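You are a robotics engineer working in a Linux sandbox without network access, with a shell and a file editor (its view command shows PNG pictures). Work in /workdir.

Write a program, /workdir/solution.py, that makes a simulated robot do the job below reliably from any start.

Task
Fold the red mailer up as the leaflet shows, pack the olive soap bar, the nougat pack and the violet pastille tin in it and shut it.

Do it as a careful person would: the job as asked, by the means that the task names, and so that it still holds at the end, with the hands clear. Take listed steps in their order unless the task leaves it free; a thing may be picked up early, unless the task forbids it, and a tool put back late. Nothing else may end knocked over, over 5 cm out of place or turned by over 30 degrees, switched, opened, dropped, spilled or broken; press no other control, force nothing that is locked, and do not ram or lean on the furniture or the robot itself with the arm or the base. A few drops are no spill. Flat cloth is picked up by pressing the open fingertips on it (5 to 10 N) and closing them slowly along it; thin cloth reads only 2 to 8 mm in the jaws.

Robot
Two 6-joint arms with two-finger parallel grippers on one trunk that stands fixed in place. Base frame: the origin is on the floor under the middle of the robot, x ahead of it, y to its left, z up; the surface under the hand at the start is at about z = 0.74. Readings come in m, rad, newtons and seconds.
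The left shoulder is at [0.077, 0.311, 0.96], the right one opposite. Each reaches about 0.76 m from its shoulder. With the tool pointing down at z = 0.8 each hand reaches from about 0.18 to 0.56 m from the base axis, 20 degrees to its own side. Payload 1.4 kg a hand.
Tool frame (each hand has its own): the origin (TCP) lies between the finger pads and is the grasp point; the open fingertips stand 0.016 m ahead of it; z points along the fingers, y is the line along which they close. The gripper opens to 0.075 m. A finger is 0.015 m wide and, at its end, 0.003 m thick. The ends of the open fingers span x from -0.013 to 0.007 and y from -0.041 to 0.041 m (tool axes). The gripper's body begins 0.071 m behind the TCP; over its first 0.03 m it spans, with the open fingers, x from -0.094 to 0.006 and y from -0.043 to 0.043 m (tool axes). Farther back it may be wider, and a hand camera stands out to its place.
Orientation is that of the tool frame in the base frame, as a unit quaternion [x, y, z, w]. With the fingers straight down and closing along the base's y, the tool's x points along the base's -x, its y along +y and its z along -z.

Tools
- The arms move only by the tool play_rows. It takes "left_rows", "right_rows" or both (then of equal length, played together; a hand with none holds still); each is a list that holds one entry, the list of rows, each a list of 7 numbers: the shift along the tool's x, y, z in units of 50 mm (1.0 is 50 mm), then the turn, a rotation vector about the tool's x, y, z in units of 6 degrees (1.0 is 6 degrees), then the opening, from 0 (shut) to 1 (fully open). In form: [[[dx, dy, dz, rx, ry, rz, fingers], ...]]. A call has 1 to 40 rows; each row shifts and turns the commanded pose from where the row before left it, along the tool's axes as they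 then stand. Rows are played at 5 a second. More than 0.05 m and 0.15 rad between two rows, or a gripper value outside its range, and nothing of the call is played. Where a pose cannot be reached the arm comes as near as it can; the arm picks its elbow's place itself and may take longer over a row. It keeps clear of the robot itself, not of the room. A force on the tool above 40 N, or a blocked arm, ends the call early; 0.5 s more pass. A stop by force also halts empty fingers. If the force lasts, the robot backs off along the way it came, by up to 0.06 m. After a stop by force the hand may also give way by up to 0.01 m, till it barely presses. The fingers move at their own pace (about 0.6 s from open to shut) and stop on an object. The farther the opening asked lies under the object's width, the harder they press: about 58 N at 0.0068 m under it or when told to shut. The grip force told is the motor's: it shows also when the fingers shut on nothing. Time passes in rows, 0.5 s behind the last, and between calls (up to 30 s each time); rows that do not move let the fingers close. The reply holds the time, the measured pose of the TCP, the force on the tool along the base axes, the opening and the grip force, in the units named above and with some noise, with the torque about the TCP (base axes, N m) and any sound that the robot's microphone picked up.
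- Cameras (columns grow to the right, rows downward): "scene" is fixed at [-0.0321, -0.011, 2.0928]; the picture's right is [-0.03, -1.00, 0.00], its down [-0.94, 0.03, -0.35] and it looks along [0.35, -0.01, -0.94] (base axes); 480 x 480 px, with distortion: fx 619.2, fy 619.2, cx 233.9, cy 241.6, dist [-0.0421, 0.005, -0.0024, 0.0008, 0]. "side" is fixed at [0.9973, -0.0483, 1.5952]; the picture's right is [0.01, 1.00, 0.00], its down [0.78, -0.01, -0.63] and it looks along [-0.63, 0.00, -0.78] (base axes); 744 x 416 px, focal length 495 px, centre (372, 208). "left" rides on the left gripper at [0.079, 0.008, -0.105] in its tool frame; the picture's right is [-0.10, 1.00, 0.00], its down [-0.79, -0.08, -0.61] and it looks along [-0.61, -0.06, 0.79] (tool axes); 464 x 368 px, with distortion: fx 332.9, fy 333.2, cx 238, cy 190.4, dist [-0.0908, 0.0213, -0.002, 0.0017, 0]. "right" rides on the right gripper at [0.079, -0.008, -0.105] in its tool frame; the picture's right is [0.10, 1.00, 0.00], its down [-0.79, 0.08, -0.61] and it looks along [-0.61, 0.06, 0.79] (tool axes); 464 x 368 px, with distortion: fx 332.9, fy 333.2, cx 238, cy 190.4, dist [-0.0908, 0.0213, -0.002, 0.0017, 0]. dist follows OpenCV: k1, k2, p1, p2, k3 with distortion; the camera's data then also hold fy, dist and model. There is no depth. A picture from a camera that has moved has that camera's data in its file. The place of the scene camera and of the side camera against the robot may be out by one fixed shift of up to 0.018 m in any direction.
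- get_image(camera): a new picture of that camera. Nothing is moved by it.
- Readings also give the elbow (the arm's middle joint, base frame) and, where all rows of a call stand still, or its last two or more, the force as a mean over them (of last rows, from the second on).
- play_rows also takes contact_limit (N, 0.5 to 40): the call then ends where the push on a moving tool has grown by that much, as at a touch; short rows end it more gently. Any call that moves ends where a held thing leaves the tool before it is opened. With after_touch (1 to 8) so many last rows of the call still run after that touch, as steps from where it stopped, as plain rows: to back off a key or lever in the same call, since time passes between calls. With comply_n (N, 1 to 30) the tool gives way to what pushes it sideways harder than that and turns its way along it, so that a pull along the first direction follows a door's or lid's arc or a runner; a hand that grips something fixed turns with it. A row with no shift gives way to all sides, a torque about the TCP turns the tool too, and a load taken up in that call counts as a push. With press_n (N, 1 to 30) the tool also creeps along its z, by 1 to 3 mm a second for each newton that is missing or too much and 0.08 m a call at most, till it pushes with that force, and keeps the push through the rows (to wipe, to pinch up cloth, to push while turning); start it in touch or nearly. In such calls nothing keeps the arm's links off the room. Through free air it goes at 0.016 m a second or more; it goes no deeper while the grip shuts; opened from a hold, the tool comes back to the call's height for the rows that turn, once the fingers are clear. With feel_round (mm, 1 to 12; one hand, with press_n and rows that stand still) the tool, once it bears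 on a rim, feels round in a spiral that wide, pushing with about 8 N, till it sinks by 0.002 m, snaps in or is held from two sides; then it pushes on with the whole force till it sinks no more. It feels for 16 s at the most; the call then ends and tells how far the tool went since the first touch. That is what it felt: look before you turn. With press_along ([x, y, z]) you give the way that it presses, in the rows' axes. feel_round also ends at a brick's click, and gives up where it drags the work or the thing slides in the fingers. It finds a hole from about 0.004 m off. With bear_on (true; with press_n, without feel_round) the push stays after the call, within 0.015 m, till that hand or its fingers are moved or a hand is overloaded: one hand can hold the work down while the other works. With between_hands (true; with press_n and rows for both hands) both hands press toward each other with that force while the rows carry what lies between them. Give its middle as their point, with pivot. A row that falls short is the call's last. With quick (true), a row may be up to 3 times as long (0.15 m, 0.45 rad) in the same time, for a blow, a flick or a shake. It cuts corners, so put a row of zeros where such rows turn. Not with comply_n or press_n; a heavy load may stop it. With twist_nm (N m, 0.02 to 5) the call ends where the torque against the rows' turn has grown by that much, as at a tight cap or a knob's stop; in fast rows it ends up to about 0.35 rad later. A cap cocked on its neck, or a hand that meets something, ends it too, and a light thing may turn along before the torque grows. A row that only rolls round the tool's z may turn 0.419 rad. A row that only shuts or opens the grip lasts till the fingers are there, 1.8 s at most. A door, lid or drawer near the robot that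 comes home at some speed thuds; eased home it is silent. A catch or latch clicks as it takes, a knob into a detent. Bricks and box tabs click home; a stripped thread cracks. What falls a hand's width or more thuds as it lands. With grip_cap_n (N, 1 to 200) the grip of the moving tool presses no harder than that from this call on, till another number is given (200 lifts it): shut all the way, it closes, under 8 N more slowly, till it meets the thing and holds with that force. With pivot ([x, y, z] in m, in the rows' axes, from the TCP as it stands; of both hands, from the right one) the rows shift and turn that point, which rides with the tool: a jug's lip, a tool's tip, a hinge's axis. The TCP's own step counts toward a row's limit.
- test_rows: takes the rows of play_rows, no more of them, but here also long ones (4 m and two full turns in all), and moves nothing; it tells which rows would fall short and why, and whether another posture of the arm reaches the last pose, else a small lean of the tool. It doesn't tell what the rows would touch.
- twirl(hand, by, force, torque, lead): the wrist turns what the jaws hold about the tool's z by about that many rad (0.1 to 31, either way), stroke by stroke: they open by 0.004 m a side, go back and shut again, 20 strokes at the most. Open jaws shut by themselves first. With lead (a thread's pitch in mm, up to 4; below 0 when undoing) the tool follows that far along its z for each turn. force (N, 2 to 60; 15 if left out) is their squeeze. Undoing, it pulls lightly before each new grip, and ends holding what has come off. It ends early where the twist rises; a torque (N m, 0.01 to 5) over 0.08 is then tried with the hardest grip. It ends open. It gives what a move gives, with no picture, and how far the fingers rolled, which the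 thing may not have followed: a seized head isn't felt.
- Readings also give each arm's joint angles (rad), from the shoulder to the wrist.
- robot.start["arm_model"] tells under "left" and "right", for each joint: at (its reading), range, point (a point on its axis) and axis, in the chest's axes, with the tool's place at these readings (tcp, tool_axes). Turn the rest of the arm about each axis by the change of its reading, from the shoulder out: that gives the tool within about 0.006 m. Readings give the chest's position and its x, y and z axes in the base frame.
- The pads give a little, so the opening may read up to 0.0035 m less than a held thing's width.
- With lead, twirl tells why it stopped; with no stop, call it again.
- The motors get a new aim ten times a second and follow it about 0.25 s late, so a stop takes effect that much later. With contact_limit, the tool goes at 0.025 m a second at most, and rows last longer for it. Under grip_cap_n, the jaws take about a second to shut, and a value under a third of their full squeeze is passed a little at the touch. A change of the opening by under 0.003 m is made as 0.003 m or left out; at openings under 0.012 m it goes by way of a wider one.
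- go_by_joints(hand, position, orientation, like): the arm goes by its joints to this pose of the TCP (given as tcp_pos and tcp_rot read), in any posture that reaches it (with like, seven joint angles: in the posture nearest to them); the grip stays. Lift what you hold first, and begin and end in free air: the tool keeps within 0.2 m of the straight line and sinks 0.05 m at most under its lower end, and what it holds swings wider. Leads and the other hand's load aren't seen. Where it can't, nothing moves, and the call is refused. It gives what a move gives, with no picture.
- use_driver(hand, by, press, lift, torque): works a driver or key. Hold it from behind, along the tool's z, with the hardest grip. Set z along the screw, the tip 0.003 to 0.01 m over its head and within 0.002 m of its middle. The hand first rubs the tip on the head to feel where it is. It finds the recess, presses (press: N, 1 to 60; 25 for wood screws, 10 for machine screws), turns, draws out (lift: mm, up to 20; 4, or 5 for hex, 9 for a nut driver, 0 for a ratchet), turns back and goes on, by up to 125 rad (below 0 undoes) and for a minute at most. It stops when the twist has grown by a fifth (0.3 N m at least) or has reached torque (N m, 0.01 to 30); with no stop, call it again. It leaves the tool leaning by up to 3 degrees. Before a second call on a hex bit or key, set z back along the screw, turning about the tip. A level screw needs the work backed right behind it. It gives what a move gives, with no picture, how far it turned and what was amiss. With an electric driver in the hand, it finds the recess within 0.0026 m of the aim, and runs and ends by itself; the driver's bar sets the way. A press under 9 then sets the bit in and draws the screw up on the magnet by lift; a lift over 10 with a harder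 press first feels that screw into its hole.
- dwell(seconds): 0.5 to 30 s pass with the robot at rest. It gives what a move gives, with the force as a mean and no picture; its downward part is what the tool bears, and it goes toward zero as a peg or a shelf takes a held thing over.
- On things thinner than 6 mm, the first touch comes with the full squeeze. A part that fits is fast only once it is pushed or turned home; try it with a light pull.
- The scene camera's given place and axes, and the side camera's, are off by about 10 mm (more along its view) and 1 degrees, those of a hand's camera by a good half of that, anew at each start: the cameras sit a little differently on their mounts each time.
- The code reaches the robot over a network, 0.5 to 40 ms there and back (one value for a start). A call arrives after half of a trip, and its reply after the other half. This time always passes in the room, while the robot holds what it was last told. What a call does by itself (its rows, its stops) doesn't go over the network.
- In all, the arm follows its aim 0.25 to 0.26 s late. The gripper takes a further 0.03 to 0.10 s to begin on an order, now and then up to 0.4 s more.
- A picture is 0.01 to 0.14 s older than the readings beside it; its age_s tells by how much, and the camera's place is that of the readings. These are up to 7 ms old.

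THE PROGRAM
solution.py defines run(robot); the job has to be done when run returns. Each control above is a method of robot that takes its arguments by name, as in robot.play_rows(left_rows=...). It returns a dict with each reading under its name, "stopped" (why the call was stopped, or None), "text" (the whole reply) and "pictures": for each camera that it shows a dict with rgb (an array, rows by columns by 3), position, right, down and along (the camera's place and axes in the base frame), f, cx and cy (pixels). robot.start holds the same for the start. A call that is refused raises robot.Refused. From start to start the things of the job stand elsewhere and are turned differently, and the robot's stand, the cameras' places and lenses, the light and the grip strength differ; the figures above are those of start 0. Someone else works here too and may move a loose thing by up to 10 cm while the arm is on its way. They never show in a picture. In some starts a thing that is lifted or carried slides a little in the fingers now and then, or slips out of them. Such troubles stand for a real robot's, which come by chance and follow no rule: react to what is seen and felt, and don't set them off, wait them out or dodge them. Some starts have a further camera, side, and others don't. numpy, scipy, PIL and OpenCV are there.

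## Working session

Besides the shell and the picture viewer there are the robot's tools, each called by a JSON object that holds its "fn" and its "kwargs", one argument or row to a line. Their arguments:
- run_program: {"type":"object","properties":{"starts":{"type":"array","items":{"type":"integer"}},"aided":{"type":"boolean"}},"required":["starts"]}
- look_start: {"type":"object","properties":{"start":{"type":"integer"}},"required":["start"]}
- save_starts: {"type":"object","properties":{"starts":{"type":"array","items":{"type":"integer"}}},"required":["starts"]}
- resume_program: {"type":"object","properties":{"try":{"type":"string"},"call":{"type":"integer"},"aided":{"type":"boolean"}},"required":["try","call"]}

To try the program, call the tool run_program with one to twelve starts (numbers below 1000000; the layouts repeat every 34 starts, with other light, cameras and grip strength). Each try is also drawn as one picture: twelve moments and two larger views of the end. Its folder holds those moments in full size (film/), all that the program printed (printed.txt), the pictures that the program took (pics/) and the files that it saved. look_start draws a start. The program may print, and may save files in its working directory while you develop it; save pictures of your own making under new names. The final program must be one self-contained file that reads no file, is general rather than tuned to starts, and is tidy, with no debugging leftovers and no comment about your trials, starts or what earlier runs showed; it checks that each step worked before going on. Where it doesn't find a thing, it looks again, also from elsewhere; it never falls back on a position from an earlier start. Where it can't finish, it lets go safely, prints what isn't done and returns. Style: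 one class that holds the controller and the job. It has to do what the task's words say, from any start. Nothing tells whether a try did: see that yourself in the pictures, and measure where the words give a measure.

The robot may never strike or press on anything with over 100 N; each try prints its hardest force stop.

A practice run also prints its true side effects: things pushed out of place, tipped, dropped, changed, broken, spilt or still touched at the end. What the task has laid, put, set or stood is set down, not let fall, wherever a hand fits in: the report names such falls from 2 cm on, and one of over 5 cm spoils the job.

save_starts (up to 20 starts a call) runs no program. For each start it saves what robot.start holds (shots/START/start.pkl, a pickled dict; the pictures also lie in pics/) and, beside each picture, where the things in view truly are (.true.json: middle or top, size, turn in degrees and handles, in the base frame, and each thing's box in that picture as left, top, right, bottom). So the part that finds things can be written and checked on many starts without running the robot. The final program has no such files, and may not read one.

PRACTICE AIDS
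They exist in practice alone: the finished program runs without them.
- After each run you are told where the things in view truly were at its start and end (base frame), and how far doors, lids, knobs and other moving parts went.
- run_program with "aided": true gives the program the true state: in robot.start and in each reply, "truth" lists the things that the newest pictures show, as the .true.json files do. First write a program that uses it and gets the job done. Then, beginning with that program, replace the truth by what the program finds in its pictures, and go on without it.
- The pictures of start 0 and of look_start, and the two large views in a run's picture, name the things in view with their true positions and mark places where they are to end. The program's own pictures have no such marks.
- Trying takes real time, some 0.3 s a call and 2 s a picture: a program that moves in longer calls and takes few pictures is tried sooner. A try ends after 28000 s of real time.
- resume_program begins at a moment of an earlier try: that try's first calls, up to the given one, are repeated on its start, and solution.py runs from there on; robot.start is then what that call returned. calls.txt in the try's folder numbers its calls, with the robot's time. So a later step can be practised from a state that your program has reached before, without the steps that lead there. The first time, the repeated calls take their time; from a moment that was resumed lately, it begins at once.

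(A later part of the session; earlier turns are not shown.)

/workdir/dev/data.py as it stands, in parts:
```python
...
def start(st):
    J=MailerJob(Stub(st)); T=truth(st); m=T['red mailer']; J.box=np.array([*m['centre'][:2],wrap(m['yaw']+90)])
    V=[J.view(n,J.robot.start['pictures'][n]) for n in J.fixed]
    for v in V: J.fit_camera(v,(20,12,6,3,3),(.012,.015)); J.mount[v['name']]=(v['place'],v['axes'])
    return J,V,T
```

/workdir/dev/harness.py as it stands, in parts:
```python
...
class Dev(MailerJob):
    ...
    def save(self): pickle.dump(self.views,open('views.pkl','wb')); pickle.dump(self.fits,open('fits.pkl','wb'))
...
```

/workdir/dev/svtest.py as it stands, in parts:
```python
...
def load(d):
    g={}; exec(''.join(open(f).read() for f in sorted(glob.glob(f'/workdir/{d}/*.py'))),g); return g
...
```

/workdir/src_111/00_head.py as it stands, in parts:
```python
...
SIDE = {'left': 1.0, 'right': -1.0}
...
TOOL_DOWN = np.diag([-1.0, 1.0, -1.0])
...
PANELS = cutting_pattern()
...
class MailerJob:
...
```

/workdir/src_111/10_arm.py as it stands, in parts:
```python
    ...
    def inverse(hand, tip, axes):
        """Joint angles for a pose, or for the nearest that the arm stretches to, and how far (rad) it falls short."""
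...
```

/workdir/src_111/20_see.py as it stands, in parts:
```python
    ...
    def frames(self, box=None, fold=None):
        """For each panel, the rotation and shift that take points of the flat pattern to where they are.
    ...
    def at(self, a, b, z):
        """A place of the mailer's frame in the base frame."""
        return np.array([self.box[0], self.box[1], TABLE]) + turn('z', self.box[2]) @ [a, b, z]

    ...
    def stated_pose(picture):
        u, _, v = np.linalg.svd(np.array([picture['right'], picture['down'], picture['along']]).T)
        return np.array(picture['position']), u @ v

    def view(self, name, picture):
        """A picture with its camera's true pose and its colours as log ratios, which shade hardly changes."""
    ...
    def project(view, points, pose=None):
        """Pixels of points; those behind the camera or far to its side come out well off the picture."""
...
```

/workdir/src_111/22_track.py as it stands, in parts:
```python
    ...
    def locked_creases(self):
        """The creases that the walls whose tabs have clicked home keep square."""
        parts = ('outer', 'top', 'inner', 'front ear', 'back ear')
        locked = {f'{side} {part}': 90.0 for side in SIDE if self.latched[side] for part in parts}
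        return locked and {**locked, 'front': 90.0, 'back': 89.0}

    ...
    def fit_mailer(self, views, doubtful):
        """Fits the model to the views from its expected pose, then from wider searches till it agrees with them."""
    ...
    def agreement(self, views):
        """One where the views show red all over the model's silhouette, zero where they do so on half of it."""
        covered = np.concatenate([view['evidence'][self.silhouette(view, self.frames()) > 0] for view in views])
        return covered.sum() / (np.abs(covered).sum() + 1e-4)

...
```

{"fn": "run_program", "kwargs": {
  "starts": [20402,20407,20410,20416,20420,20424]
}}

```text
start 20402: the program ran to its end; ended at 1182 s after 506 calls; force stops 0; side effects: none; picture: runs/112_start20402/film.png
truly, at the start (base frame, m): red mailer middle [0.31, -0.009, 0.741], turned -108.0 degrees; olive soap bar middle [0.616, 0.095, 0.748], turned 0.0 degrees; red mailer inside top [0.313, -0.01, 0.743], turned -108.0 degrees; nougat pack middle [0.494, -0.346, 0.748], turned 44.0 degrees; violet pastille tin middle [0.473, 0.099, 0.748], turned -156.0 degrees; red mailer right back ear middle [0.354, -0.143, 0.741], turned to 0.0 degrees (shut 90.0, open 0.0); red mailer right wall top middle [0.26, -0.161, 0.741], turned to 0.0 degrees (shut 90.0, open 0.0); red mailer right lid wing middle [0.438, -0.161, 0.741], turned to 0.0 degrees (shut 90.0, open 0.0); red mailer right outer wall middle [0.271, -0.128, 0.741], turned to -0.0 degrees (shut 90.0, open 0.0); red mailer right inner wall middle [0.25, -0.193, 0.741], turned to 0.0 degrees (shut 90.0, open 0.0); red mailer left outer wall middle [0.348, 0.11, 0.741], turned to -0.0 degrees (shut 90.0, open 0.0);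 red mailer left wall top middle [0.359, 0.143, 0.741], turned to 0.0 degrees (shut 90.0, open 0.0); red mailer left front ear middle [0.265, 0.125, 0.741], turned to -0.0 degrees (shut 90.0, open 0.0); red mailer left inner wall middle [0.37, 0.176, 0.741], turned to 0.0 degrees (shut 90.0, open 0.0); red mailer left back ear middle [0.425, 0.073, 0.741], turned to 0.0 degrees (shut 90.0, open 0.0); red mailer back wall middle [0.391, -0.035, 0.741], turned to -0.0 degrees (shut 90.0, open 0.0)
truly, at the end (base frame, m): red mailer middle [0.381, -0.032, 0.741], turned -83.0 degrees; olive soap bar middle [0.381, 0.016, 0.751], turned 97.0 degrees; red mailer inside top [0.385, -0.032, 0.743], turned -83.0 degrees; nougat pack middle [0.417, -0.058, 0.751], turned -170.0 degrees; violet pastille tin middle [0.372, -0.064, 0.752], turned -121.0 degrees; small tower leg middle [0.249, -0.464, 0.766], turned -90.0 degrees; tower arch middle [0.318, -0.485, 0.762], turned -90.0 degrees; small tower leg middle [0.255, -0.533, 0.766], turned 90.0 degrees; tower arch middle [0.37, -0.485, 0.762], turned -90.0 degrees; tower arch middle [0.318, -0.57, 0.762], turned -90.0 degrees; small tower leg middle [0.249, -0.596, 0.766], turned 0.0 degrees; tower arch middle [0.37, -0.57, 0.762], turned -90.0 degrees; large tower leg middle [0.447, -0.481, 0.773], turned 180.0 degrees; small tower leg middle [0.249, -0.653, 0.766], turned -90.0 degrees; large tower leg middle [0.437, -0.567, 0.773], turned -90.0 degrees; large tower leg middle [0.52, -0.491, 0.773], turned 0.0 degrees
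truly, parts that move: red mailer right back ear turns from 90 (shut) to 0 (open) degrees: 0 at the start, -20.9 to 149.3 on the way, 89.5 at the end; red mailer right wall top turns from 90 (shut) to 0 (open) degrees: 0 at the start, -0.1 to 98.5 on the way, 87.3 at the end; red mailer right lid wing turns from 90 (shut) to 0 (open) degrees: 0 at the start, 0 to 155.5 on the way, 93.3 at the end; red mailer right outer wall turns from 90 (shut) to 0 (open) degrees: -0 at the start, -0 to 90.4 on the way, 89.6 at the end; red mailer right inner wall turns from 90 (shut) to 0 (open) degrees: 0 at the start, -0.1 to 112.5 on the way, 92 at the end; red mailer left outer wall turns from 90 (shut) to 0 (open) degrees: -0 at the start, -0 to 90.4 on the way, 89.6 at the end; red mailer left wall top turns from 90 (shut) to 0 (open) degrees: 0 at the start, -0.1 to 98.1 on the way, 93.1 at the end; red mailer left front ear turns from 90 (shut) to 0 (open) degrees: -0 at the start, -14.2 to 150.9 on the way, 89.5 at the end
fixed cameras: ['scene']
While moving the soap bar aside: the soap bar is no longer where it was
The mailer is folded, packed and shut.

start 20407: the program ran to its end; ended at 1371 s after 501 calls; force stops 0; side effects: none; picture: runs/112_start20407/film.png
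truly, at the start (base frame, m): red mailer middle [0.364, 0.035, 0.741], turned -105.0 degrees; olive soap bar middle [0.545, 0.195, 0.748], turned 86.0 degrees; red mailer inside top [0.367, 0.034, 0.743], turned -105.0 degrees; nougat pack middle [0.381, -0.317, 0.748], turned -85.0 degrees; violet pastille tin middle [0.528, 0.288, 0.748], turned -9.0 degrees; red mailer right outer wall middle [0.331, -0.086, 0.741], turned to -0.0 degrees (shut 90.0, open 0.0); red mailer left outer wall middle [0.396, 0.156, 0.741], turned to -0.0 degrees (shut 90.0, open 0.0); red mailer right wall top middle [0.322, -0.119, 0.741], turned to 0.0 degrees (shut 90.0, open 0.0); red mailer left front ear middle [0.312, 0.167, 0.741], turned to -0.0 degrees (shut 90.0, open 0.0); red mailer left wall top middle [0.405, 0.189, 0.741], turned to 0.0 degrees (shut 90.0, open 0.0); red mailer right front ear middle [0.253, -0.053, 0.741], turned to -0.0 degrees (shut 90.0, open 0.0); red mailer left inner wall middle [0.414, 0.222, 0.741], turned to 0.0 degrees (shut 90.0, open 0.0); red mailer right inner wall middle [0.313, -0.152, 0.741], turned to 0.0 degrees (shut 90.0, open 0.0); red mailer right back ear middle [0.415, -0.097, 0.741], turned to 0.0 degrees (shut 90.0, open 0.0); red mailer left back ear middle [0.475, 0.123, 0.741], turned to 0.0 degrees (shut 90.0, open 0.0); red mailer front wall middle [0.281, 0.057, 0.741], turned to 0.0 degrees (shut 90.0, open 0.0)
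truly, at the end (base frame, m): red mailer middle [0.391, 0.036, 0.741], turned -77.0 degrees; olive soap bar middle [0.383, 0.078, 0.751], turned 102.0 degrees; red mailer inside top [0.395, 0.037, 0.743], turned -77.0 degrees; nougat pack middle [0.434, 0.01, 0.751], turned 13.0 degrees; violet pastille tin middle [0.381, -0.002, 0.752], turned 16.0 degrees; small tower leg middle [0.305, -0.433, 0.766], turned 90.0 degrees; small tower leg middle [0.299, -0.496, 0.766], turned 0.0 degrees; small tower leg middle [0.299, -0.364, 0.766], turned -90.0 degrees; tower arch middle [0.368, -0.47, 0.762], turned -90.0 degrees; tower arch middle [0.368, -0.385, 0.762], turned -90.0 degrees; small tower leg middle [0.299, -0.553, 0.766], turned -90.0 degrees; tower arch middle [0.42, -0.47, 0.762], turned -90.0 degrees; tower arch middle [0.42, -0.385, 0.762], turned -90.0 degrees; narrow tower shaft middle [0.34, -0.61, 0.761], turned -90.0 degrees; large tower leg middle [0.487, -0.467, 0.773], turned -90.0 degrees; large tower leg middle [0.497, -0.381, 0.773], turned 180.0 degrees
truly, parts that move: red mailer right outer wall turns from 90 (shut) to 0 (open) degrees: -0 at the start, -0 to 90.4 on the way, 89.6 at the end; red mailer left outer wall turns from 90 (shut) to 0 (open) degrees: -0 at the start, -0 to 90.4 on the way, 89.6 at the end; red mailer right wall top turns from 90 (shut) to 0 (open) degrees: 0 at the start, 0 to 97.9 on the way, 84.6 at the end; red mailer left front ear turns from 90 (shut) to 0 (open) degrees: -0 at the start, -21.9 to 154.3 on the way, 89.5 at the end; red mailer left wall top turns from 90 (shut) to 0 (open) degrees: 0 at the start, -0.1 to 98.1 on the way, 85.1 at the end; red mailer right front ear turns from 90 (shut) to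 0 (open) degrees: -0 at the start, -21.9 to 149.2 on the way, 89.5 at the end; red mailer left inner wall turns from 90 (shut) to 0 (open) degrees: 0 at the start, 0 to 116.5 on the way, 94.2 at the end; red mailer right inner wall turns from 90 (shut) to 0 (open) degrees: 0 at the start, 0 to 111 on the way, 94.8 at the end
fixed cameras: ['scene']
The mailer is folded, packed and shut.

start 20410: the program ran to its end; ended at 1137 s after 481 calls; force stops 0; side effects: none; picture: runs/112_start20410/film.png
truly, at the start (base frame, m): red mailer middle [0.328, 0.044, 0.741], turned -86.0 degrees; olive soap bar middle [0.47, 0.3, 0.748], turned -91.0 degrees; red mailer inside top [0.332, 0.044, 0.743], turned -86.0 degrees; nougat pack middle [0.406, -0.271, 0.748], turned -111.0 degrees; violet pastille tin middle [0.466, 0.207, 0.748], turned -25.0 degrees; red mailer right front ear middle [0.251, -0.075, 0.741], turned to -0.0 degrees (shut 90.0, open 0.0); red mailer right outer wall middle [0.336, -0.081, 0.741], turned to -0.0 degrees (shut 90.0, open 0.0); red mailer right wall top middle [0.338, -0.115, 0.741], turned to 0.0 degrees (shut 90.0, open 0.0); red mailer front wall middle [0.243, 0.039, 0.741], turned to 0.0 degrees (shut 90.0, open 0.0); red mailer right inner wall middle [0.34, -0.15, 0.741], turned to 0.0 degrees (shut 90.0, open 0.0); red mailer right back ear middle [0.419, -0.064, 0.741], turned to 0.0 degrees (shut 90.0, open 0.0); red mailer back wall middle [0.414, 0.049, 0.741], turned to -0.0 degrees (shut 90.0, open 0.0); red mailer left outer wall middle [0.321, 0.169, 0.741], turned to -0.0 degrees (shut 90.0, open 0.0); red mailer left front ear middle [0.237, 0.153, 0.741], turned to -0.0 degrees (shut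 90.0, open 0.0); red mailer left wall top middle [0.318, 0.204, 0.741], turned to 0.0 degrees (shut 90.0, open 0.0); red mailer left inner wall middle [0.316, 0.238, 0.741], turned to 0.0 degrees (shut 90.0, open 0.0)
truly, at the end (base frame, m): red mailer middle [0.382, 0.039, 0.741], turned -78.0 degrees; olive soap bar middle [0.378, 0.084, 0.751], turned -80.0 degrees; red mailer inside top [0.386, 0.04, 0.743], turned -78.0 degrees; nougat pack middle [0.417, 0.014, 0.751], turned 11.0 degrees; violet pastille tin middle [0.371, 0.004, 0.752], turned -3.0 degrees; small tower leg middle [0.255, -0.433, 0.766], turned 90.0 degrees; small tower leg middle [0.249, -0.496, 0.766], turned 0.0 degrees; tower arch middle [0.318, -0.47, 0.762], turned -90.0 degrees; small tower leg middle [0.249, -0.364, 0.766], turned -90.0 degrees; tower arch middle [0.318, -0.385, 0.762], turned -90.0 degrees; small tower leg middle [0.249, -0.553, 0.766], turned -90.0 degrees; tower arch middle [0.37, -0.47, 0.762], turned -90.0 degrees; tower arch middle [0.37, -0.385, 0.762], turned -90.0 degrees; large tower leg middle [0.437, -0.467, 0.773], turned -90.0 degrees; narrow tower shaft middle [0.29, -0.61, 0.761], turned -90.0 degrees; large tower leg middle [0.447, -0.381, 0.773], turned 180.0 degrees
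truly, parts that move: red mailer right front ear turns from 90 (shut) to 0 (open) degrees: -0 at the start, -20.4 to 149.3 on the way, 89.5 at the end; red mailer right outer wall turns from 90 (shut) to 0 (open) degrees: -0 at the start, -0 to 90.4 on the way, 89.6 at the end; red mailer right wall top turns from 90 (shut) to 0 (open) degrees: 0 at the start, 0 to 97.3 on the way, 85.1 at the end; red mailer front wall turns from 90 (shut) to 0 (open) degrees: 0 at the start, -2.3 to 145.4 on the way, 89.4 at the end; red mailer right inner wall turns from 90 (shut) to 0 (open) degrees: 0 at the start, 0 to 115.6 on the way, 94.2 at the end; red mailer right back ear turns from 90 (shut) to 0 (open) degrees: 0 at the start, -16.1 to 152.8 on the way, 89.5 at the end; red mailer back wall turns from 90 (shut) to 0 (open) degrees: -0 at the start, -0 to 143.5 on the way, 91 at the end; red mailer left outer wall turns from 90 (shut) to 0 (open) degrees: -0 at the start, -0 to 90.4 on the way, 89.6 at the end
fixed cameras: ['scene']
The mailer is folded, packed and shut.

start 20416: the program ran to its end; ended at 1159 s after 491 calls; force stops 0; side effects: none; picture: runs/112_start20416/film.png
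truly, at the start (base frame, m): red mailer middle [0.335, 0.003, 0.741], turned -84.0 degrees; olive soap bar middle [0.542, 0.241, 0.748], turned -63.0 degrees; red mailer inside top [0.339, 0.004, 0.743], turned -84.0 degrees; nougat pack middle [0.363, -0.272, 0.748], turned 75.0 degrees; violet pastille tin middle [0.31, 0.303, 0.748], turned 12.0 degrees; red mailer right outer wall middle [0.349, -0.121, 0.741], turned to -0.0 degrees (shut 90.0, open 0.0); red mailer left wall top middle [0.318, 0.162, 0.741], turned to 0.0 degrees (shut 90.0, open 0.0); red mailer left outer wall middle [0.322, 0.128, 0.741], turned to -0.0 degrees (shut 90.0, open 0.0); red mailer right front ear middle [0.264, -0.119, 0.741], turned to -0.0 degrees (shut 90.0, open 0.0); red mailer left inner wall middle [0.314, 0.196, 0.741], turned to 0.0 degrees (shut 90.0, open 0.0); red mailer right wall top middle [0.353, -0.156, 0.741], turned to 0.0 degrees (shut 90.0, open 0.0); red mailer left back ear middle [0.406, 0.126, 0.741], turned to 0.0 degrees (shut 90.0, open 0.0); red mailer right inner wall middle [0.356, -0.19, 0.741], turned to 0.0 degrees (shut 90.0, open 0.0); red mailer right back ear middle [0.431, -0.101, 0.741], turned to 0.0 degrees (shut 90.0, open 0.0); red mailer front wall middle [0.25, -0.006, 0.741], turned to -0.0 degrees (shut 90.0, open 0.0); red mailer left front ear middle [0.239, 0.107, 0.741], turned to -0.0 degrees (shut 90.0, open 0.0)
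truly, at the end (base frame, m): red mailer middle [0.372, 0.036, 0.741], turned -77.0 degrees; olive soap bar middle [0.363, 0.084, 0.751], turned -78.0 degrees; red mailer inside top [0.376, 0.037, 0.743], turned -77.0 degrees; nougat pack middle [0.408, 0.015, 0.751], turned -166.0 degrees; violet pastille tin middle [0.364, 0.002, 0.752], turned 85.0 degrees; small tower leg middle [0.305, -0.433, 0.766], turned 90.0 degrees; small tower leg middle [0.299, -0.496, 0.766], turned 0.0 degrees; small tower leg middle [0.299, -0.364, 0.766], turned -90.0 degrees; tower arch middle [0.368, -0.47, 0.762], turned -90.0 degrees; small tower leg middle [0.299, -0.553, 0.766], turned -90.0 degrees; tower arch middle [0.368, -0.385, 0.762], turned -90.0 degrees; tower arch middle [0.42, -0.47, 0.762], turned -90.0 degrees; tower arch middle [0.42, -0.385, 0.762], turned -90.0 degrees; narrow tower shaft middle [0.34, -0.61, 0.761], turned -90.0 degrees; large tower leg middle [0.487, -0.467, 0.773], turned -90.0 degrees; large tower leg middle [0.497, -0.381, 0.773], turned 180.0 degrees
truly, parts that move: red mailer right outer wall turns from 90 (shut) to 0 (open) degrees: -0 at the start, -0 to 91.2 on the way, 89.6 at the end; red mailer left wall top turns from 90 (shut) to 0 (open) degrees: 0 at the start, -0.2 to 98.1 on the way, 92.8 at the end; red mailer left outer wall turns from 90 (shut) to 0 (open) degrees: -0 at the start, -0 to 90.4 on the way, 89.6 at the end; red mailer right front ear turns from 90 (shut) to 0 (open) degrees: -0 at the start, -21.2 to 151.1 on the way, 89.5 at the end; red mailer left inner wall turns from 90 (shut) to 0 (open) degrees: 0 at the start, 0 to 118.3 on the way, 86.5 at the end; red mailer right wall top turns from 90 (shut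) to 0 (open) degrees: 0 at the start, 0 to 98 on the way, 85.9 at the end; red mailer left back ear turns from 90 (shut) to 0 (open) degrees: 0 at the start, -19.4 to 149.5 on the way, 89.5 at the end; red mailer right inner wall turns from 90 (shut) to 0 (open) degrees: 0 at the start, 0 to 116.8 on the way, 93.4 at the end
fixed cameras: ['scene']
While packing the pastille tin: the pastille tin is no longer where it was
The mailer is folded, packed and shut.

start 20420: the program ran to its end; ended at 1137 s after 482 calls; force stops 0; side effects: none; picture: runs/112_start20420/film.png
truly, at the start (base frame, m): red mailer middle [0.387, 0.035, 0.741], turned -103.0 degrees; olive soap bar middle [0.549, 0.228, 0.748], turned 92.0 degrees; red mailer inside top [0.391, 0.034, 0.743], turned -103.0 degrees; nougat pack middle [0.51, -0.253, 0.748], turned 101.0 degrees; violet pastille tin middle [0.285, 0.286, 0.748], turned -122.0 degrees; red mailer right outer wall middle [0.358, -0.087, 0.741], turned to -0.0 degrees (shut 90.0, open 0.0); red mailer right wall top middle [0.35, -0.12, 0.741], turned to 0.0 degrees (shut 90.0, open 0.0); red mailer right front ear middle [0.279, -0.056, 0.741], turned to -0.0 degrees (shut 90.0, open 0.0); red mailer right inner wall middle [0.342, -0.154, 0.741], turned to 0.0 degrees (shut 90.0, open 0.0); red mailer right back ear middle [0.443, -0.095, 0.741], turned to 0.0 degrees (shut 90.0, open 0.0); red mailer front wall middle [0.304, 0.055, 0.741], turned to 0.0 degrees (shut 90.0, open 0.0); red mailer back wall middle [0.47, 0.015, 0.741], turned to -0.0 degrees (shut 90.0, open 0.0); red mailer left front ear middle [0.332, 0.165, 0.741], turned to -0.0 degrees (shut 90.0, open 0.0); red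 mailer right lid wing middle [0.528, -0.107, 0.741], turned to 0.0 degrees (shut 90.0, open 0.0); red mailer left outer wall middle [0.416, 0.157, 0.741], turned to -0.0 degrees (shut 90.0, open 0.0); red mailer left wall top middle [0.424, 0.191, 0.741], turned to 0.0 degrees (shut 90.0, open 0.0)
truly, at the end (base frame, m): red mailer middle [0.419, 0.031, 0.741], turned -75.0 degrees; olive soap bar middle [0.415, 0.079, 0.751], turned 104.0 degrees; red mailer inside top [0.423, 0.032, 0.743], turned -75.0 degrees; nougat pack middle [0.462, 0.008, 0.751], turned -165.0 degrees; violet pastille tin middle [0.417, -0.002, 0.752], turned -33.0 degrees; small tower leg middle [0.305, -0.433, 0.766], turned 90.0 degrees; small tower leg middle [0.299, -0.496, 0.766], turned 0.0 degrees; small tower leg middle [0.299, -0.364, 0.766], turned -90.0 degrees; tower arch middle [0.368, -0.47, 0.762], turned -90.0 degrees; tower arch middle [0.368, -0.385, 0.762], turned -90.0 degrees; small tower leg middle [0.299, -0.553, 0.766], turned -90.0 degrees; tower arch middle [0.42, -0.47, 0.762], turned -90.0 degrees; tower arch middle [0.42, -0.385, 0.762], turned -90.0 degrees; narrow tower shaft middle [0.34, -0.61, 0.761], turned -90.0 degrees; large tower leg middle [0.487, -0.467, 0.773], turned -90.0 degrees; large tower leg middle [0.497, -0.381, 0.773], turned 180.0 degrees
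truly, parts that move: red mailer right outer wall turns from 90 (shut) to 0 (open) degrees: -0 at the start, -0 to 90.4 on the way, 89.6 at the end; red mailer right wall top turns from 90 (shut) to 0 (open) degrees: 0 at the start, 0 to 97.8 on the way, 85.5 at the end; red mailer right front ear turns from 90 (shut) to 0 (open) degrees: -0 at the start, -22.2 to 150.7 on the way, 89.5 at the end; red mailer right inner wall turns from 90 (shut) to 0 (open) degrees: 0 at the start, 0 to 111.4 on the way, 93.8 at the end; red mailer right back ear turns from 90 (shut) to 0 (open) degrees: 0 at the start, -21.8 to 148.4 on the way, 89.5 at the end; red mailer front wall turns from 90 (shut) to 0 (open) degrees: 0 at the start, -2.7 to 146.1 on the way, 89.2 at the end; red mailer back wall turns from 90 (shut) to 0 (open) degrees: -0 at the start, -0 to 145.7 on the way, 91.2 at the end; red mailer left front ear turns from 90 (shut) to 0 (open) degrees: -0 at the start, -22.2 to 152.9 on the way, 89.5 at the end
fixed cameras: ['scene']
The mailer is folded, packed and shut.

start 20424: the program ran to its end; ended at 1300 s after 578 calls; force stops 0; side effects: none; picture: runs/112_start20424/film.png
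truly, at the start (base frame, m): red mailer middle [0.379, -0.058, 0.741], turned -106.0 degrees; olive soap bar middle [0.322, 0.166, 0.748], turned -75.0 degrees; red mailer inside top [0.383, -0.059, 0.743], turned -106.0 degrees; nougat pack middle [0.516, -0.346, 0.748], turned 124.0 degrees; violet pastille tin middle [0.561, 0.143, 0.748], turned -77.0 degrees; red mailer left front ear middle [0.33, 0.074, 0.741], turned to -0.0 degrees (shut 90.0, open 0.0); red mailer left outer wall middle [0.414, 0.062, 0.741], turned to -0.0 degrees (shut 90.0, open 0.0); red mailer left wall top middle [0.423, 0.095, 0.741], turned to 0.0 degrees (shut 90.0, open 0.0); red mailer left inner wall middle [0.433, 0.128, 0.741], turned to 0.0 degrees (shut 90.0, open 0.0); red mailer front wall middle [0.297, -0.034, 0.741], turned to 0.0 degrees (shut 90.0, open 0.0); red mailer right front ear middle [0.267, -0.144, 0.741], turned to -0.0 degrees (shut 90.0, open 0.0); red mailer right outer wall middle [0.344, -0.178, 0.741], turned to -0.0 degrees (shut 90.0, open 0.0); red mailer left back ear middle [0.491, 0.028, 0.741], turned to 0.0 degrees (shut 90.0, open 0.0); red mailer right wall top middle [0.335, -0.212, 0.741], turned to 0.0 degrees (shut 90.0, open 0.0); red mailer right inner wall middle [0.325, -0.245, 0.741], turned to 0.0 degrees (shut 90.0, open 0.0); red mailer right back ear middle [0.428, -0.191, 0.741], turned to 0.0 degrees (shut 90.0, open 0.0)
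truly, at the end (base frame, m): red mailer middle [0.235, -0.051, 0.741], turned -103.0 degrees; olive soap bar middle [0.256, -0.007, 0.751], turned -103.0 degrees; red mailer inside top [0.239, -0.051, 0.743], turned -103.0 degrees; nougat pack middle [0.261, -0.094, 0.751], turned 167.0 degrees; violet pastille tin middle [0.22, -0.089, 0.751], turned -76.0 degrees; small tower leg middle [0.249, -0.464, 0.766], turned -90.0 degrees; tower arch middle [0.318, -0.485, 0.762], turned -90.0 degrees; small tower leg middle [0.255, -0.533, 0.766], turned 90.0 degrees; tower arch middle [0.37, -0.485, 0.762], turned -90.0 degrees; tower arch middle [0.318, -0.57, 0.762], turned -90.0 degrees; small tower leg middle [0.249, -0.596, 0.766], turned 0.0 degrees; tower arch middle [0.37, -0.57, 0.762], turned -90.0 degrees; large tower leg middle [0.447, -0.481, 0.773], turned 180.0 degrees; small tower leg middle [0.249, -0.653, 0.766], turned -90.0 degrees; large tower leg middle [0.437, -0.567, 0.773], turned -90.0 degrees; red mailer right lid wing middle [0.234, -0.135, 0.85], turned to 89.6 degrees (shut 90.0, open 0.0)
truly, parts that move: red mailer left front ear turns from 90 (shut) to 0 (open) degrees: -0 at the start, -16 to 149.1 on the way, 89.5 at the end; red mailer left outer wall turns from 90 (shut) to 0 (open) degrees: -0 at the start, -0 to 90.4 on the way, 89.6 at the end; red mailer left wall top turns from 90 (shut) to 0 (open) degrees: 0 at the start, -0.2 to 98.2 on the way, 92.6 at the end; red mailer left inner wall turns from 90 (shut) to 0 (open) degrees: 0 at the start, 0 to 113.4 on the way, 86.7 at the end; red mailer front wall turns from 90 (shut) to 0 (open) degrees: 0 at the start, -2 to 143.8 on the way, 89.5 at the end; red mailer right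 front ear turns from 90 (shut) to 0 (open) degrees: -0 at the start, -16 to 152.9 on the way, 89.5 at the end; red mailer right outer wall turns from 90 (shut) to 0 (open) degrees: -0 at the start, -0 to 90.6 on the way, 89.6 at the end; red mailer left back ear turns from 90 (shut) to 0 (open) degrees: 0 at the start, -22.6 to 141.9 on the way, 89.5 at the end
fixed cameras: ['scene']
While packing the soap bar: the soap bar is no longer where it was
While shutting the lid: a wing of the lid catches on a side wall
While shutting the lid: the left hand does not get to its place
While shutting the lid: the left hand does not get to its place
While folding the left wing: the mailer is no longer where it was
While shutting the lid: the left hand does not get to its place
While shutting the lid: the left hand does not get to its place
While shutting the lid: the left hand does not get to its place
While shutting the lid: the left hand does not get to its place
While shutting the lid: the left hand does not get to its place
While shutting the lid: the left hand does not get to its place
While shutting the lid: the left hand does not get to its place
Not done: shutting the lid, and all that comes after it.
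```

```bash
cd /workdir && cp tmp/final_111.py solution.py; export OMP_NUM_THREADS=1; ls runs/112_start20424/pics | grep -v json | tail -45 | tr '\n' ' '; python3 dev/ends.py 112; cp tmp/m.png tmp/ends112.png
```

```text
343_scene.png 352_left.png 354_scene.png 360_scene.png 365_scene.png 366_scene.png 368_right.png 376_scene.png 387_right.png 389_scene.png 391_scene.png 396_scene.png 397_scene.png 399_left.png 407_scene.png 418_left.png 420_scene.png 422_scene.png 425_scene.png 452_left.png 454_scene.png 458_scene.png 461_scene.png 488_right.png 490_scene.png 493_scene.png 498_scene.png 500_scene.png 510_left.png 512_scene.png 516_scene.png 521_scene.png 526_scene.png 540_scene.png 546_scene.png 552_scene.png 559_scene.png 564_scene.png 570_scene.png 576_scene.png 582_scene.png 588_scene.png 594_scene.png 601_scene.png 607_scene.png 
```

View /workdir/tmp/ends112.png

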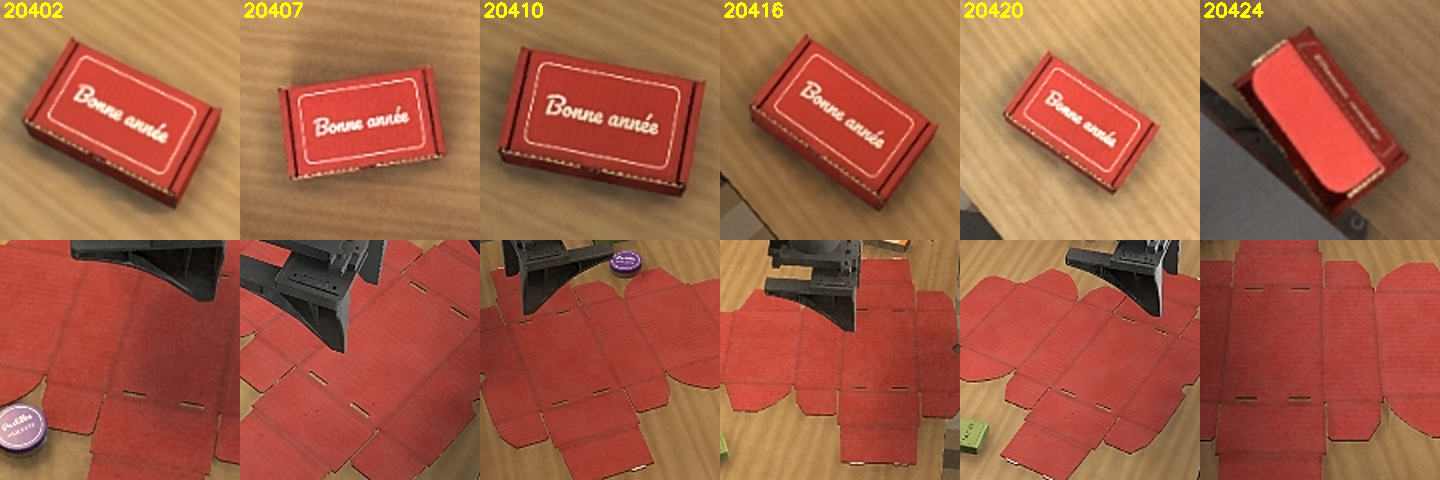

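```bash
cd /workdir && export OMP_NUM_THREADS=1 && python3 - <<'EOF'
from PIL import Image,ImageDraw
import numpy as np
d='runs/112_start20424/pics/'
names='452_left 488_right 490_scene 493_scene 498_scene 500_scene 510_left 512_scene 516_scene 521_scene 526_scene 540_scene 546_scene 552_scene 559_scene 564_scene 570_scene 607_scene'.split()
im=np.array(Image.open(d+'512_scene.png').convert('RGB')).astype(float)
out=Image.new('RGB',(6*310,3*310))
for i,n in enumerate(names):
    p=Image.open(d+n+'.png').convert('RGB')
    p=p.resize((310,310 if 'scene' in n else 246)); ImageDraw.Draw(p).text((4,4),n,fill=(255,255,0)); out.paste(p,(i%6*310,i//6*310))
out.save('tmp/m.png')
EOF
cat runs/112_start20424/pics/512_scene.json; echo; sed -n 505,560p runs/112_start20424/calls.txt | tr '\n' ';'; echo; grep -n "def follow" -A28 src/*.py | cut -d- -f3- | cut -c1-130; grep -n "def settle" -A28 src/*.py | cut -d- -f3- | cut -c1-130
```

```text
{"position": [0.2765, -0.107, 1.7359], "right": [0.6202, -0.7844, 0.0], "down": [-0.7699, -0.6087, -0.1916], "along": [0.1503, 0.1188, -0.9815], "f": 405.9, "cx": 233.9, "cy": 241.6, "fy": 405.9, "dist": [-0.0421, 0.005, -0.0024, 0.0008, 0], "model": "radial", "age_s": 0.077}
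505 1103.6 s play_rows;506 1105.3 s play_rows;507 1109.7 s play_rows;508 1110.9 s play_rows;509 1110.9 s get_image;510 1118.6 s play_rows;511 1119.8 s play_rows;512 1121.5 s play_rows;513 1128.0 s play_rows;514 1129.2 s play_rows;515 1129.2 s get_image;516 1136.3 s play_rows;517 1137.4 s play_rows;518 1139.3 s play_rows;519 1145.1 s play_rows;520 1146.3 s play_rows;521 1146.3 s get_image;522 1153.1 s play_rows;523 1153.9 s play_rows;524 1154.6 s play_rows;525 1155.3 s play_rows;526 1156.0 s play_rows;527 1156.7 s play_rows;528 1156.7 s get_image;529 1158.3 s play_rows;530 1160.0 s play_rows;531 1161.2 s play_rows;532 1164.5 s play_rows;533 1164.5 s get_image;534 1171.8 s play_rows;535 1173.0 s play_rows;536 1174.9 s play_rows;537 1180.8 s play_rows;538 1182.0 s play_rows;539 1182.0 s get_image;540 1190.3 s play_rows;541 1191.5 s play_rows;542 1193.2 s play_rows;543 1200.1 s play_rows;544 1201.3 s play_rows;545 1201.3 s get_image;546 1209.8 s play_rows;547 1211.0 s play_rows;548 1212.7 s play_rows;549 1219.2 s play_rows;550 1220.4 s play_rows;551 1220.4 s get_image;552 1228.5 s play_rows;553 1229.7 s play_rows;554 1231.4 s play_rows;555 1239.4 s play_rows;556 1240.5 s play_rows;557 1240.6 s get_image;558 1248.2 s play_rows;559 1249.4 s play_rows;560 1251.1 s play_rows;
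src/10_arm.py:214:    def follow(self, hand, path, most, patience=np.inf):
        """Under load: takes a path a few rows at a time, and adds to its push, up to most, as the hand strays from it.

        Tells whether it got through; it stops where the hand is farther off than patience allows."""
        path = [(*pose, FREE)[:4] for pose in path]
        extra = self.goal[hand][3] - path[0][3]
        for first in range(0, len(path), 3):
            extra = extra + 130 * self.lag(hand)
            extra /= max(np.linalg.norm(extra) / most, 1)
            self.play({hand: [(*pose[:3], pose[3] + extra) for pose in path[first:first + 3]]})
            if np.linalg.norm(self.lag(hand)) > patience:
                return False
        return True

    def aim(self, yaw=0.0, pitch=0.0, roll=0.0):
        """Tool axes as lean gives them, in the mailer's frame."""
        return self.lean(yaw + self.box[2], pitch, roll)
src/10_arm.py:183:    def settle(self, hand, within=0.0012):
        """In free air: trims the command, joint by joint, till the hand has truly come to its goal."""
        tip, axes = self.goal[hand][:2]
        wanted, before = self.motor_joints(hand, tip, axes)[0], np.inf
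        for _ in range(5):
            miss, joints = np.linalg.norm(tip - self.pose(hand)[0]), self.read_joints(hand)
            if miss < within or np.linalg.norm(self.force(hand)) > (4 if miss > 0.025 else 12):
                break
            if miss > 0.025:
                self.sent[hand], self.trim[hand] = self.read_pose(hand), np.zeros(6)
            else:
                stuck = np.abs(joints - before) < 0.0015
                step = wanted - joints + stuck * np.clip(wanted - joints, -0.006, 0.006)
                self.trim[hand] = (self.trim[hand] + step) / max(np.abs(self.trim[hand] + step).max() / 0.05, 1)
            before = joints
            self.play({hand: [self.goal[hand]]})
        if np.linalg.norm(tip - self.pose(hand)[0]) > within + 0.007:
            raise Hindered(f'the {hand} hand does not get to its place')

    def lag(self, hand):
        """The way from where a hand is to where it should be."""
        return self.goal[hand][0] - self.pose(hand)[0]

    def catch_up(self, hand, way, most=8.0):
        """Under load: pushes harder along a way till the hand is at its goal."""
        for _ in range(3):
            lag, force = self.lag(hand) @ way, self.goal[hand][3]
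            if abs(lag) < 0.003 or (force @ way) * np.sign(lag) >= most:
                break
```

View /workdir/tmp/m.png

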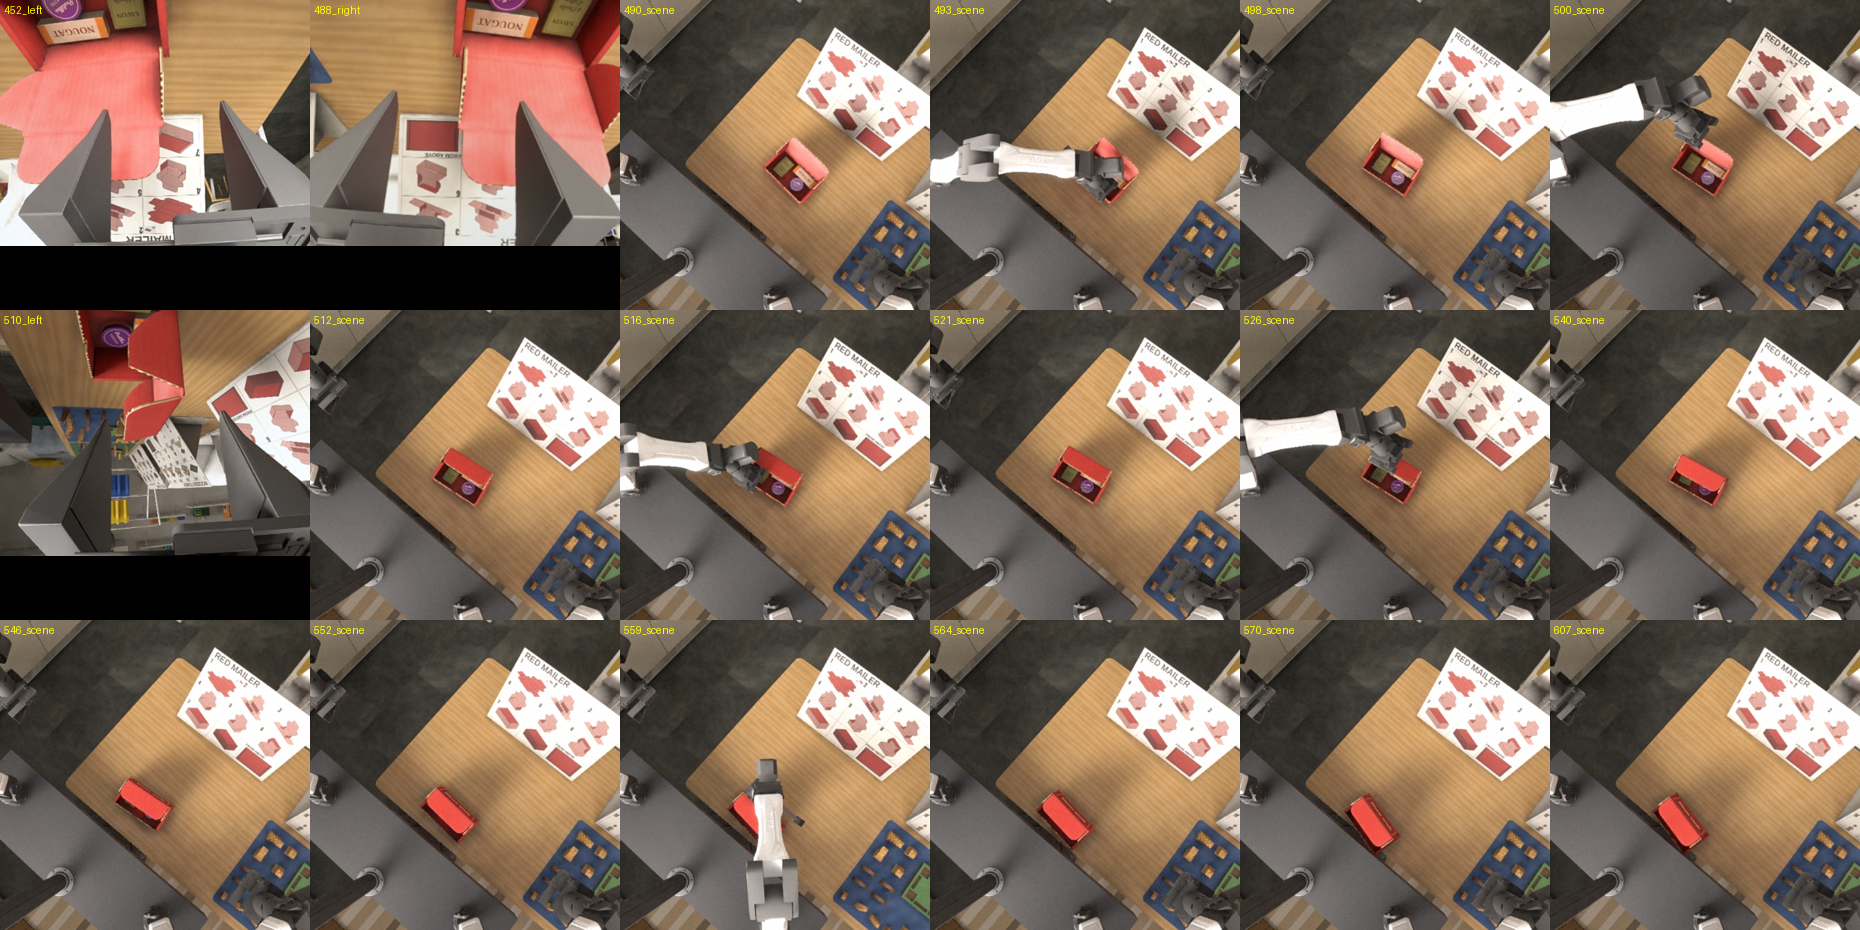

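{"fn": "save_starts", "kwargs": {
  "starts": [20424]
}}

```text
shots/20424: start.pkl, pics/000_scene.true.json, pics/000_right.true.json, pics/000_left.true.json, pics/000_side.true.json
```

```bash
cd /workdir && export OMP_NUM_THREADS=1 && sed -e "s#^j=J(R)#R.start['pictures'].pop('side'); j=J(R)#" dev/rsurvey.py > dev/rsurvey1.py && time python3 dev/rsurvey1.py 112_start20424 && cat > dev/onecam.py <<'EOF'
import sys,glob,os,json,pickle,numpy as np
from PIL import Image
exec(''.join(open(f).read() for f in sorted(glob.glob('/workdir/src/*.py'))))
d='/workdir/runs/112_start20424/pics/'
class R: start=pickle.load(open('/workdir/shots/20424/start.pkl','rb'))
R.start['pictures'].pop('side')
st,views=pickle.load(open('/workdir/tmp/sv_20424.pkl','rb'))
j=MailerJob(R); M=dict(j.mount); j.__dict__.update(st)
def look(f):
    c=f.split('_')[1]; p=dict(R.start['pictures'][c]); p.update({k:v for k,v in json.load(open(d+f+'.json')).items() if k in('position','right','down','along')}); p['rgb']=np.array(Image.open(d+f+'.png').convert('RGB'))
    j.reading=dict(j.reading)
    for h in SIDE:
        if h==c:
            pl,ax=j.stated_pose(p); tool=ax@M[c][1].T; q=j.inverse(c,pl-tool@M[c][0],tool)[0]
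        else: q=j.inverse(h,np.array([.25,.44*SIDE[h],.97]),TOOL_DOWN)[0]
        j.reading[f'{h}_joint angles']=np.insert(q,2,0); j.reading[f'{h}_grip_width']=.075
    return j.view(c,p)
j.latched={'left':True,'right':True}; j.fold.update(j.locked_creases()); j.fold.update({'flap':73,'left wing':88,'right wing':88})
j.box=np.array([.38,0,5.]); out=[]
C=('lid','flap','left wing','right wing')
for fs,cr in((['512_scene','510_left'],('flap','lid')),(['521_scene'],()),(['540_scene'],C),(['546_scene'],C),(['552_scene'],C),(['607_scene'],C)):
    vs=[look(f) for f in fs]; j.fit_mailer(vs,cr)
    print(fs,np.round(j.box,3),{k:round(float(j.fold[k])) for k in C},round(float(j.agreement(vs)),2))
    v=vs[0]; c=j.project(v,j.at(0,0,.05)).astype(int); o=c-60
    im=cv2.resize(v['rgb'][o[1]:o[1]+120,o[0]:o[0]+120],None,fx=2.5,fy=2.5,interpolation=cv2.INTER_CUBIC)
    for n,col in(('lid',(0,255,255)),('flap',(255,255,0)),('floor',(0,255,0))):
        a,b=j.frames()[n]; cv2.polylines(im,[np.round((j.project(v,PANELS[n][3]@a.T+b)-o+.5)*2.5).astype('i')],True,col,1)
    out.append(im)
Image.fromarray(np.hstack(out)).save('/workdir/tmp/m.png')
EOF
python3 dev/onecam.py; grep -n "def gaze" -A26 src/*.py | cut -d- -f3- | cut -c1-130
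```

```text
20424 box [  0.376  -0.059 -16.134] near 0.180 L 0.248 R -0.440 far [0.75 0.67 0.67 0.67 0.67 0.82]
['512_scene', '510_left'] [ 0.382 -0.035  6.571] {'lid': 5, 'flap': 71, 'left wing': 85, 'right wing': 89} 0.96
['521_scene'] [ 0.384 -0.027  7.854] {'lid': 5, 'flap': 71, 'left wing': 80, 'right wing': 89} 0.97
['540_scene'] [ 3.70000e-01 -2.80000e-02 -1.70848e+02] {'lid': 95, 'flap': 75, 'left wing': 90, 'right wing': 89} 0.93
['546_scene'] [ 3.1700e-01 -4.8000e-02 -1.7517e+02] {'lid': 3, 'flap': -7, 'left wing': 81, 'right wing': 80} 0.97
['552_scene'] [ 2.78000e-01 -5.70000e-02  1.75959e+02] {'lid': 11, 'flap': 15, 'left wing': 90, 'right wing': 81} 0.99
['607_scene'] [ 2.32000e-01 -5.30000e-02  1.67185e+02] {'lid': 22, 'flap': 110, 'left wing': 90, 'right wing': 80} 0.99
src/45_goods.py:10:    def gaze(self, hand, point, distances, yaws, slope=0):
        """Has a hand's camera look at a point, slope degrees off straight down or near that; None if it can't."""
        space, choices = self.surroundings(), []
        for distance, yaw, pitch in itertools.product(distances, yaws, slope + np.arange(-25, 21, 10)):
            axes = self.lean(yaw, pitch)
            ray = axes @ [-0.42, 0, 0.91]
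            tip = point - distance * ray - axes @ self.mount[hand][0]
            room = min(self.room_at(hand, tip, axes, space), 10 * (space(tip) - 0.02), 0.2)
            wish = np.cos(np.radians(pitch + 25 - slope)) - distance / 2 - abs(yaw - yaws[0]) / 3000
            choices.append((room + wish - 9 * (room < 0.05), tip, axes))
        score, tip, axes = max(choices, key=lambda choice: choice[0])
        if score < 0:
            return None
        self.travel(hand, (tip, axes, 1.0))
        return self.look(hand)

    def find(self, name):
        """Finds one of the goods with the fixed cameras, else with the hands' cameras from place after place."""
        self.goods.pop(name, None)
        views, pose = [self.look(camera) for camera in self.fixed], None
        for some in [views] + [[view] for view in views]:
            pose = self.spot(name, some) if pose is None else pose
        for (hand, s), (x, y) in itertools.product(SIDE.items(), [(0.2, 0.1), (0.38, 0.1), (0.25, 0.3)]):
            if pose is None:
                point = np.array([self.near + x, (self.left if s > 0 else self.right) - s * y, TABLE])
                self.park(OTHER[hand])
                view = self.gaze(hand, point, [0.33], s * np.array([-90, -60, -30, 0, 30]))
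real	0m12.023s
user	0m11.654s
sys	0m0.255s
```

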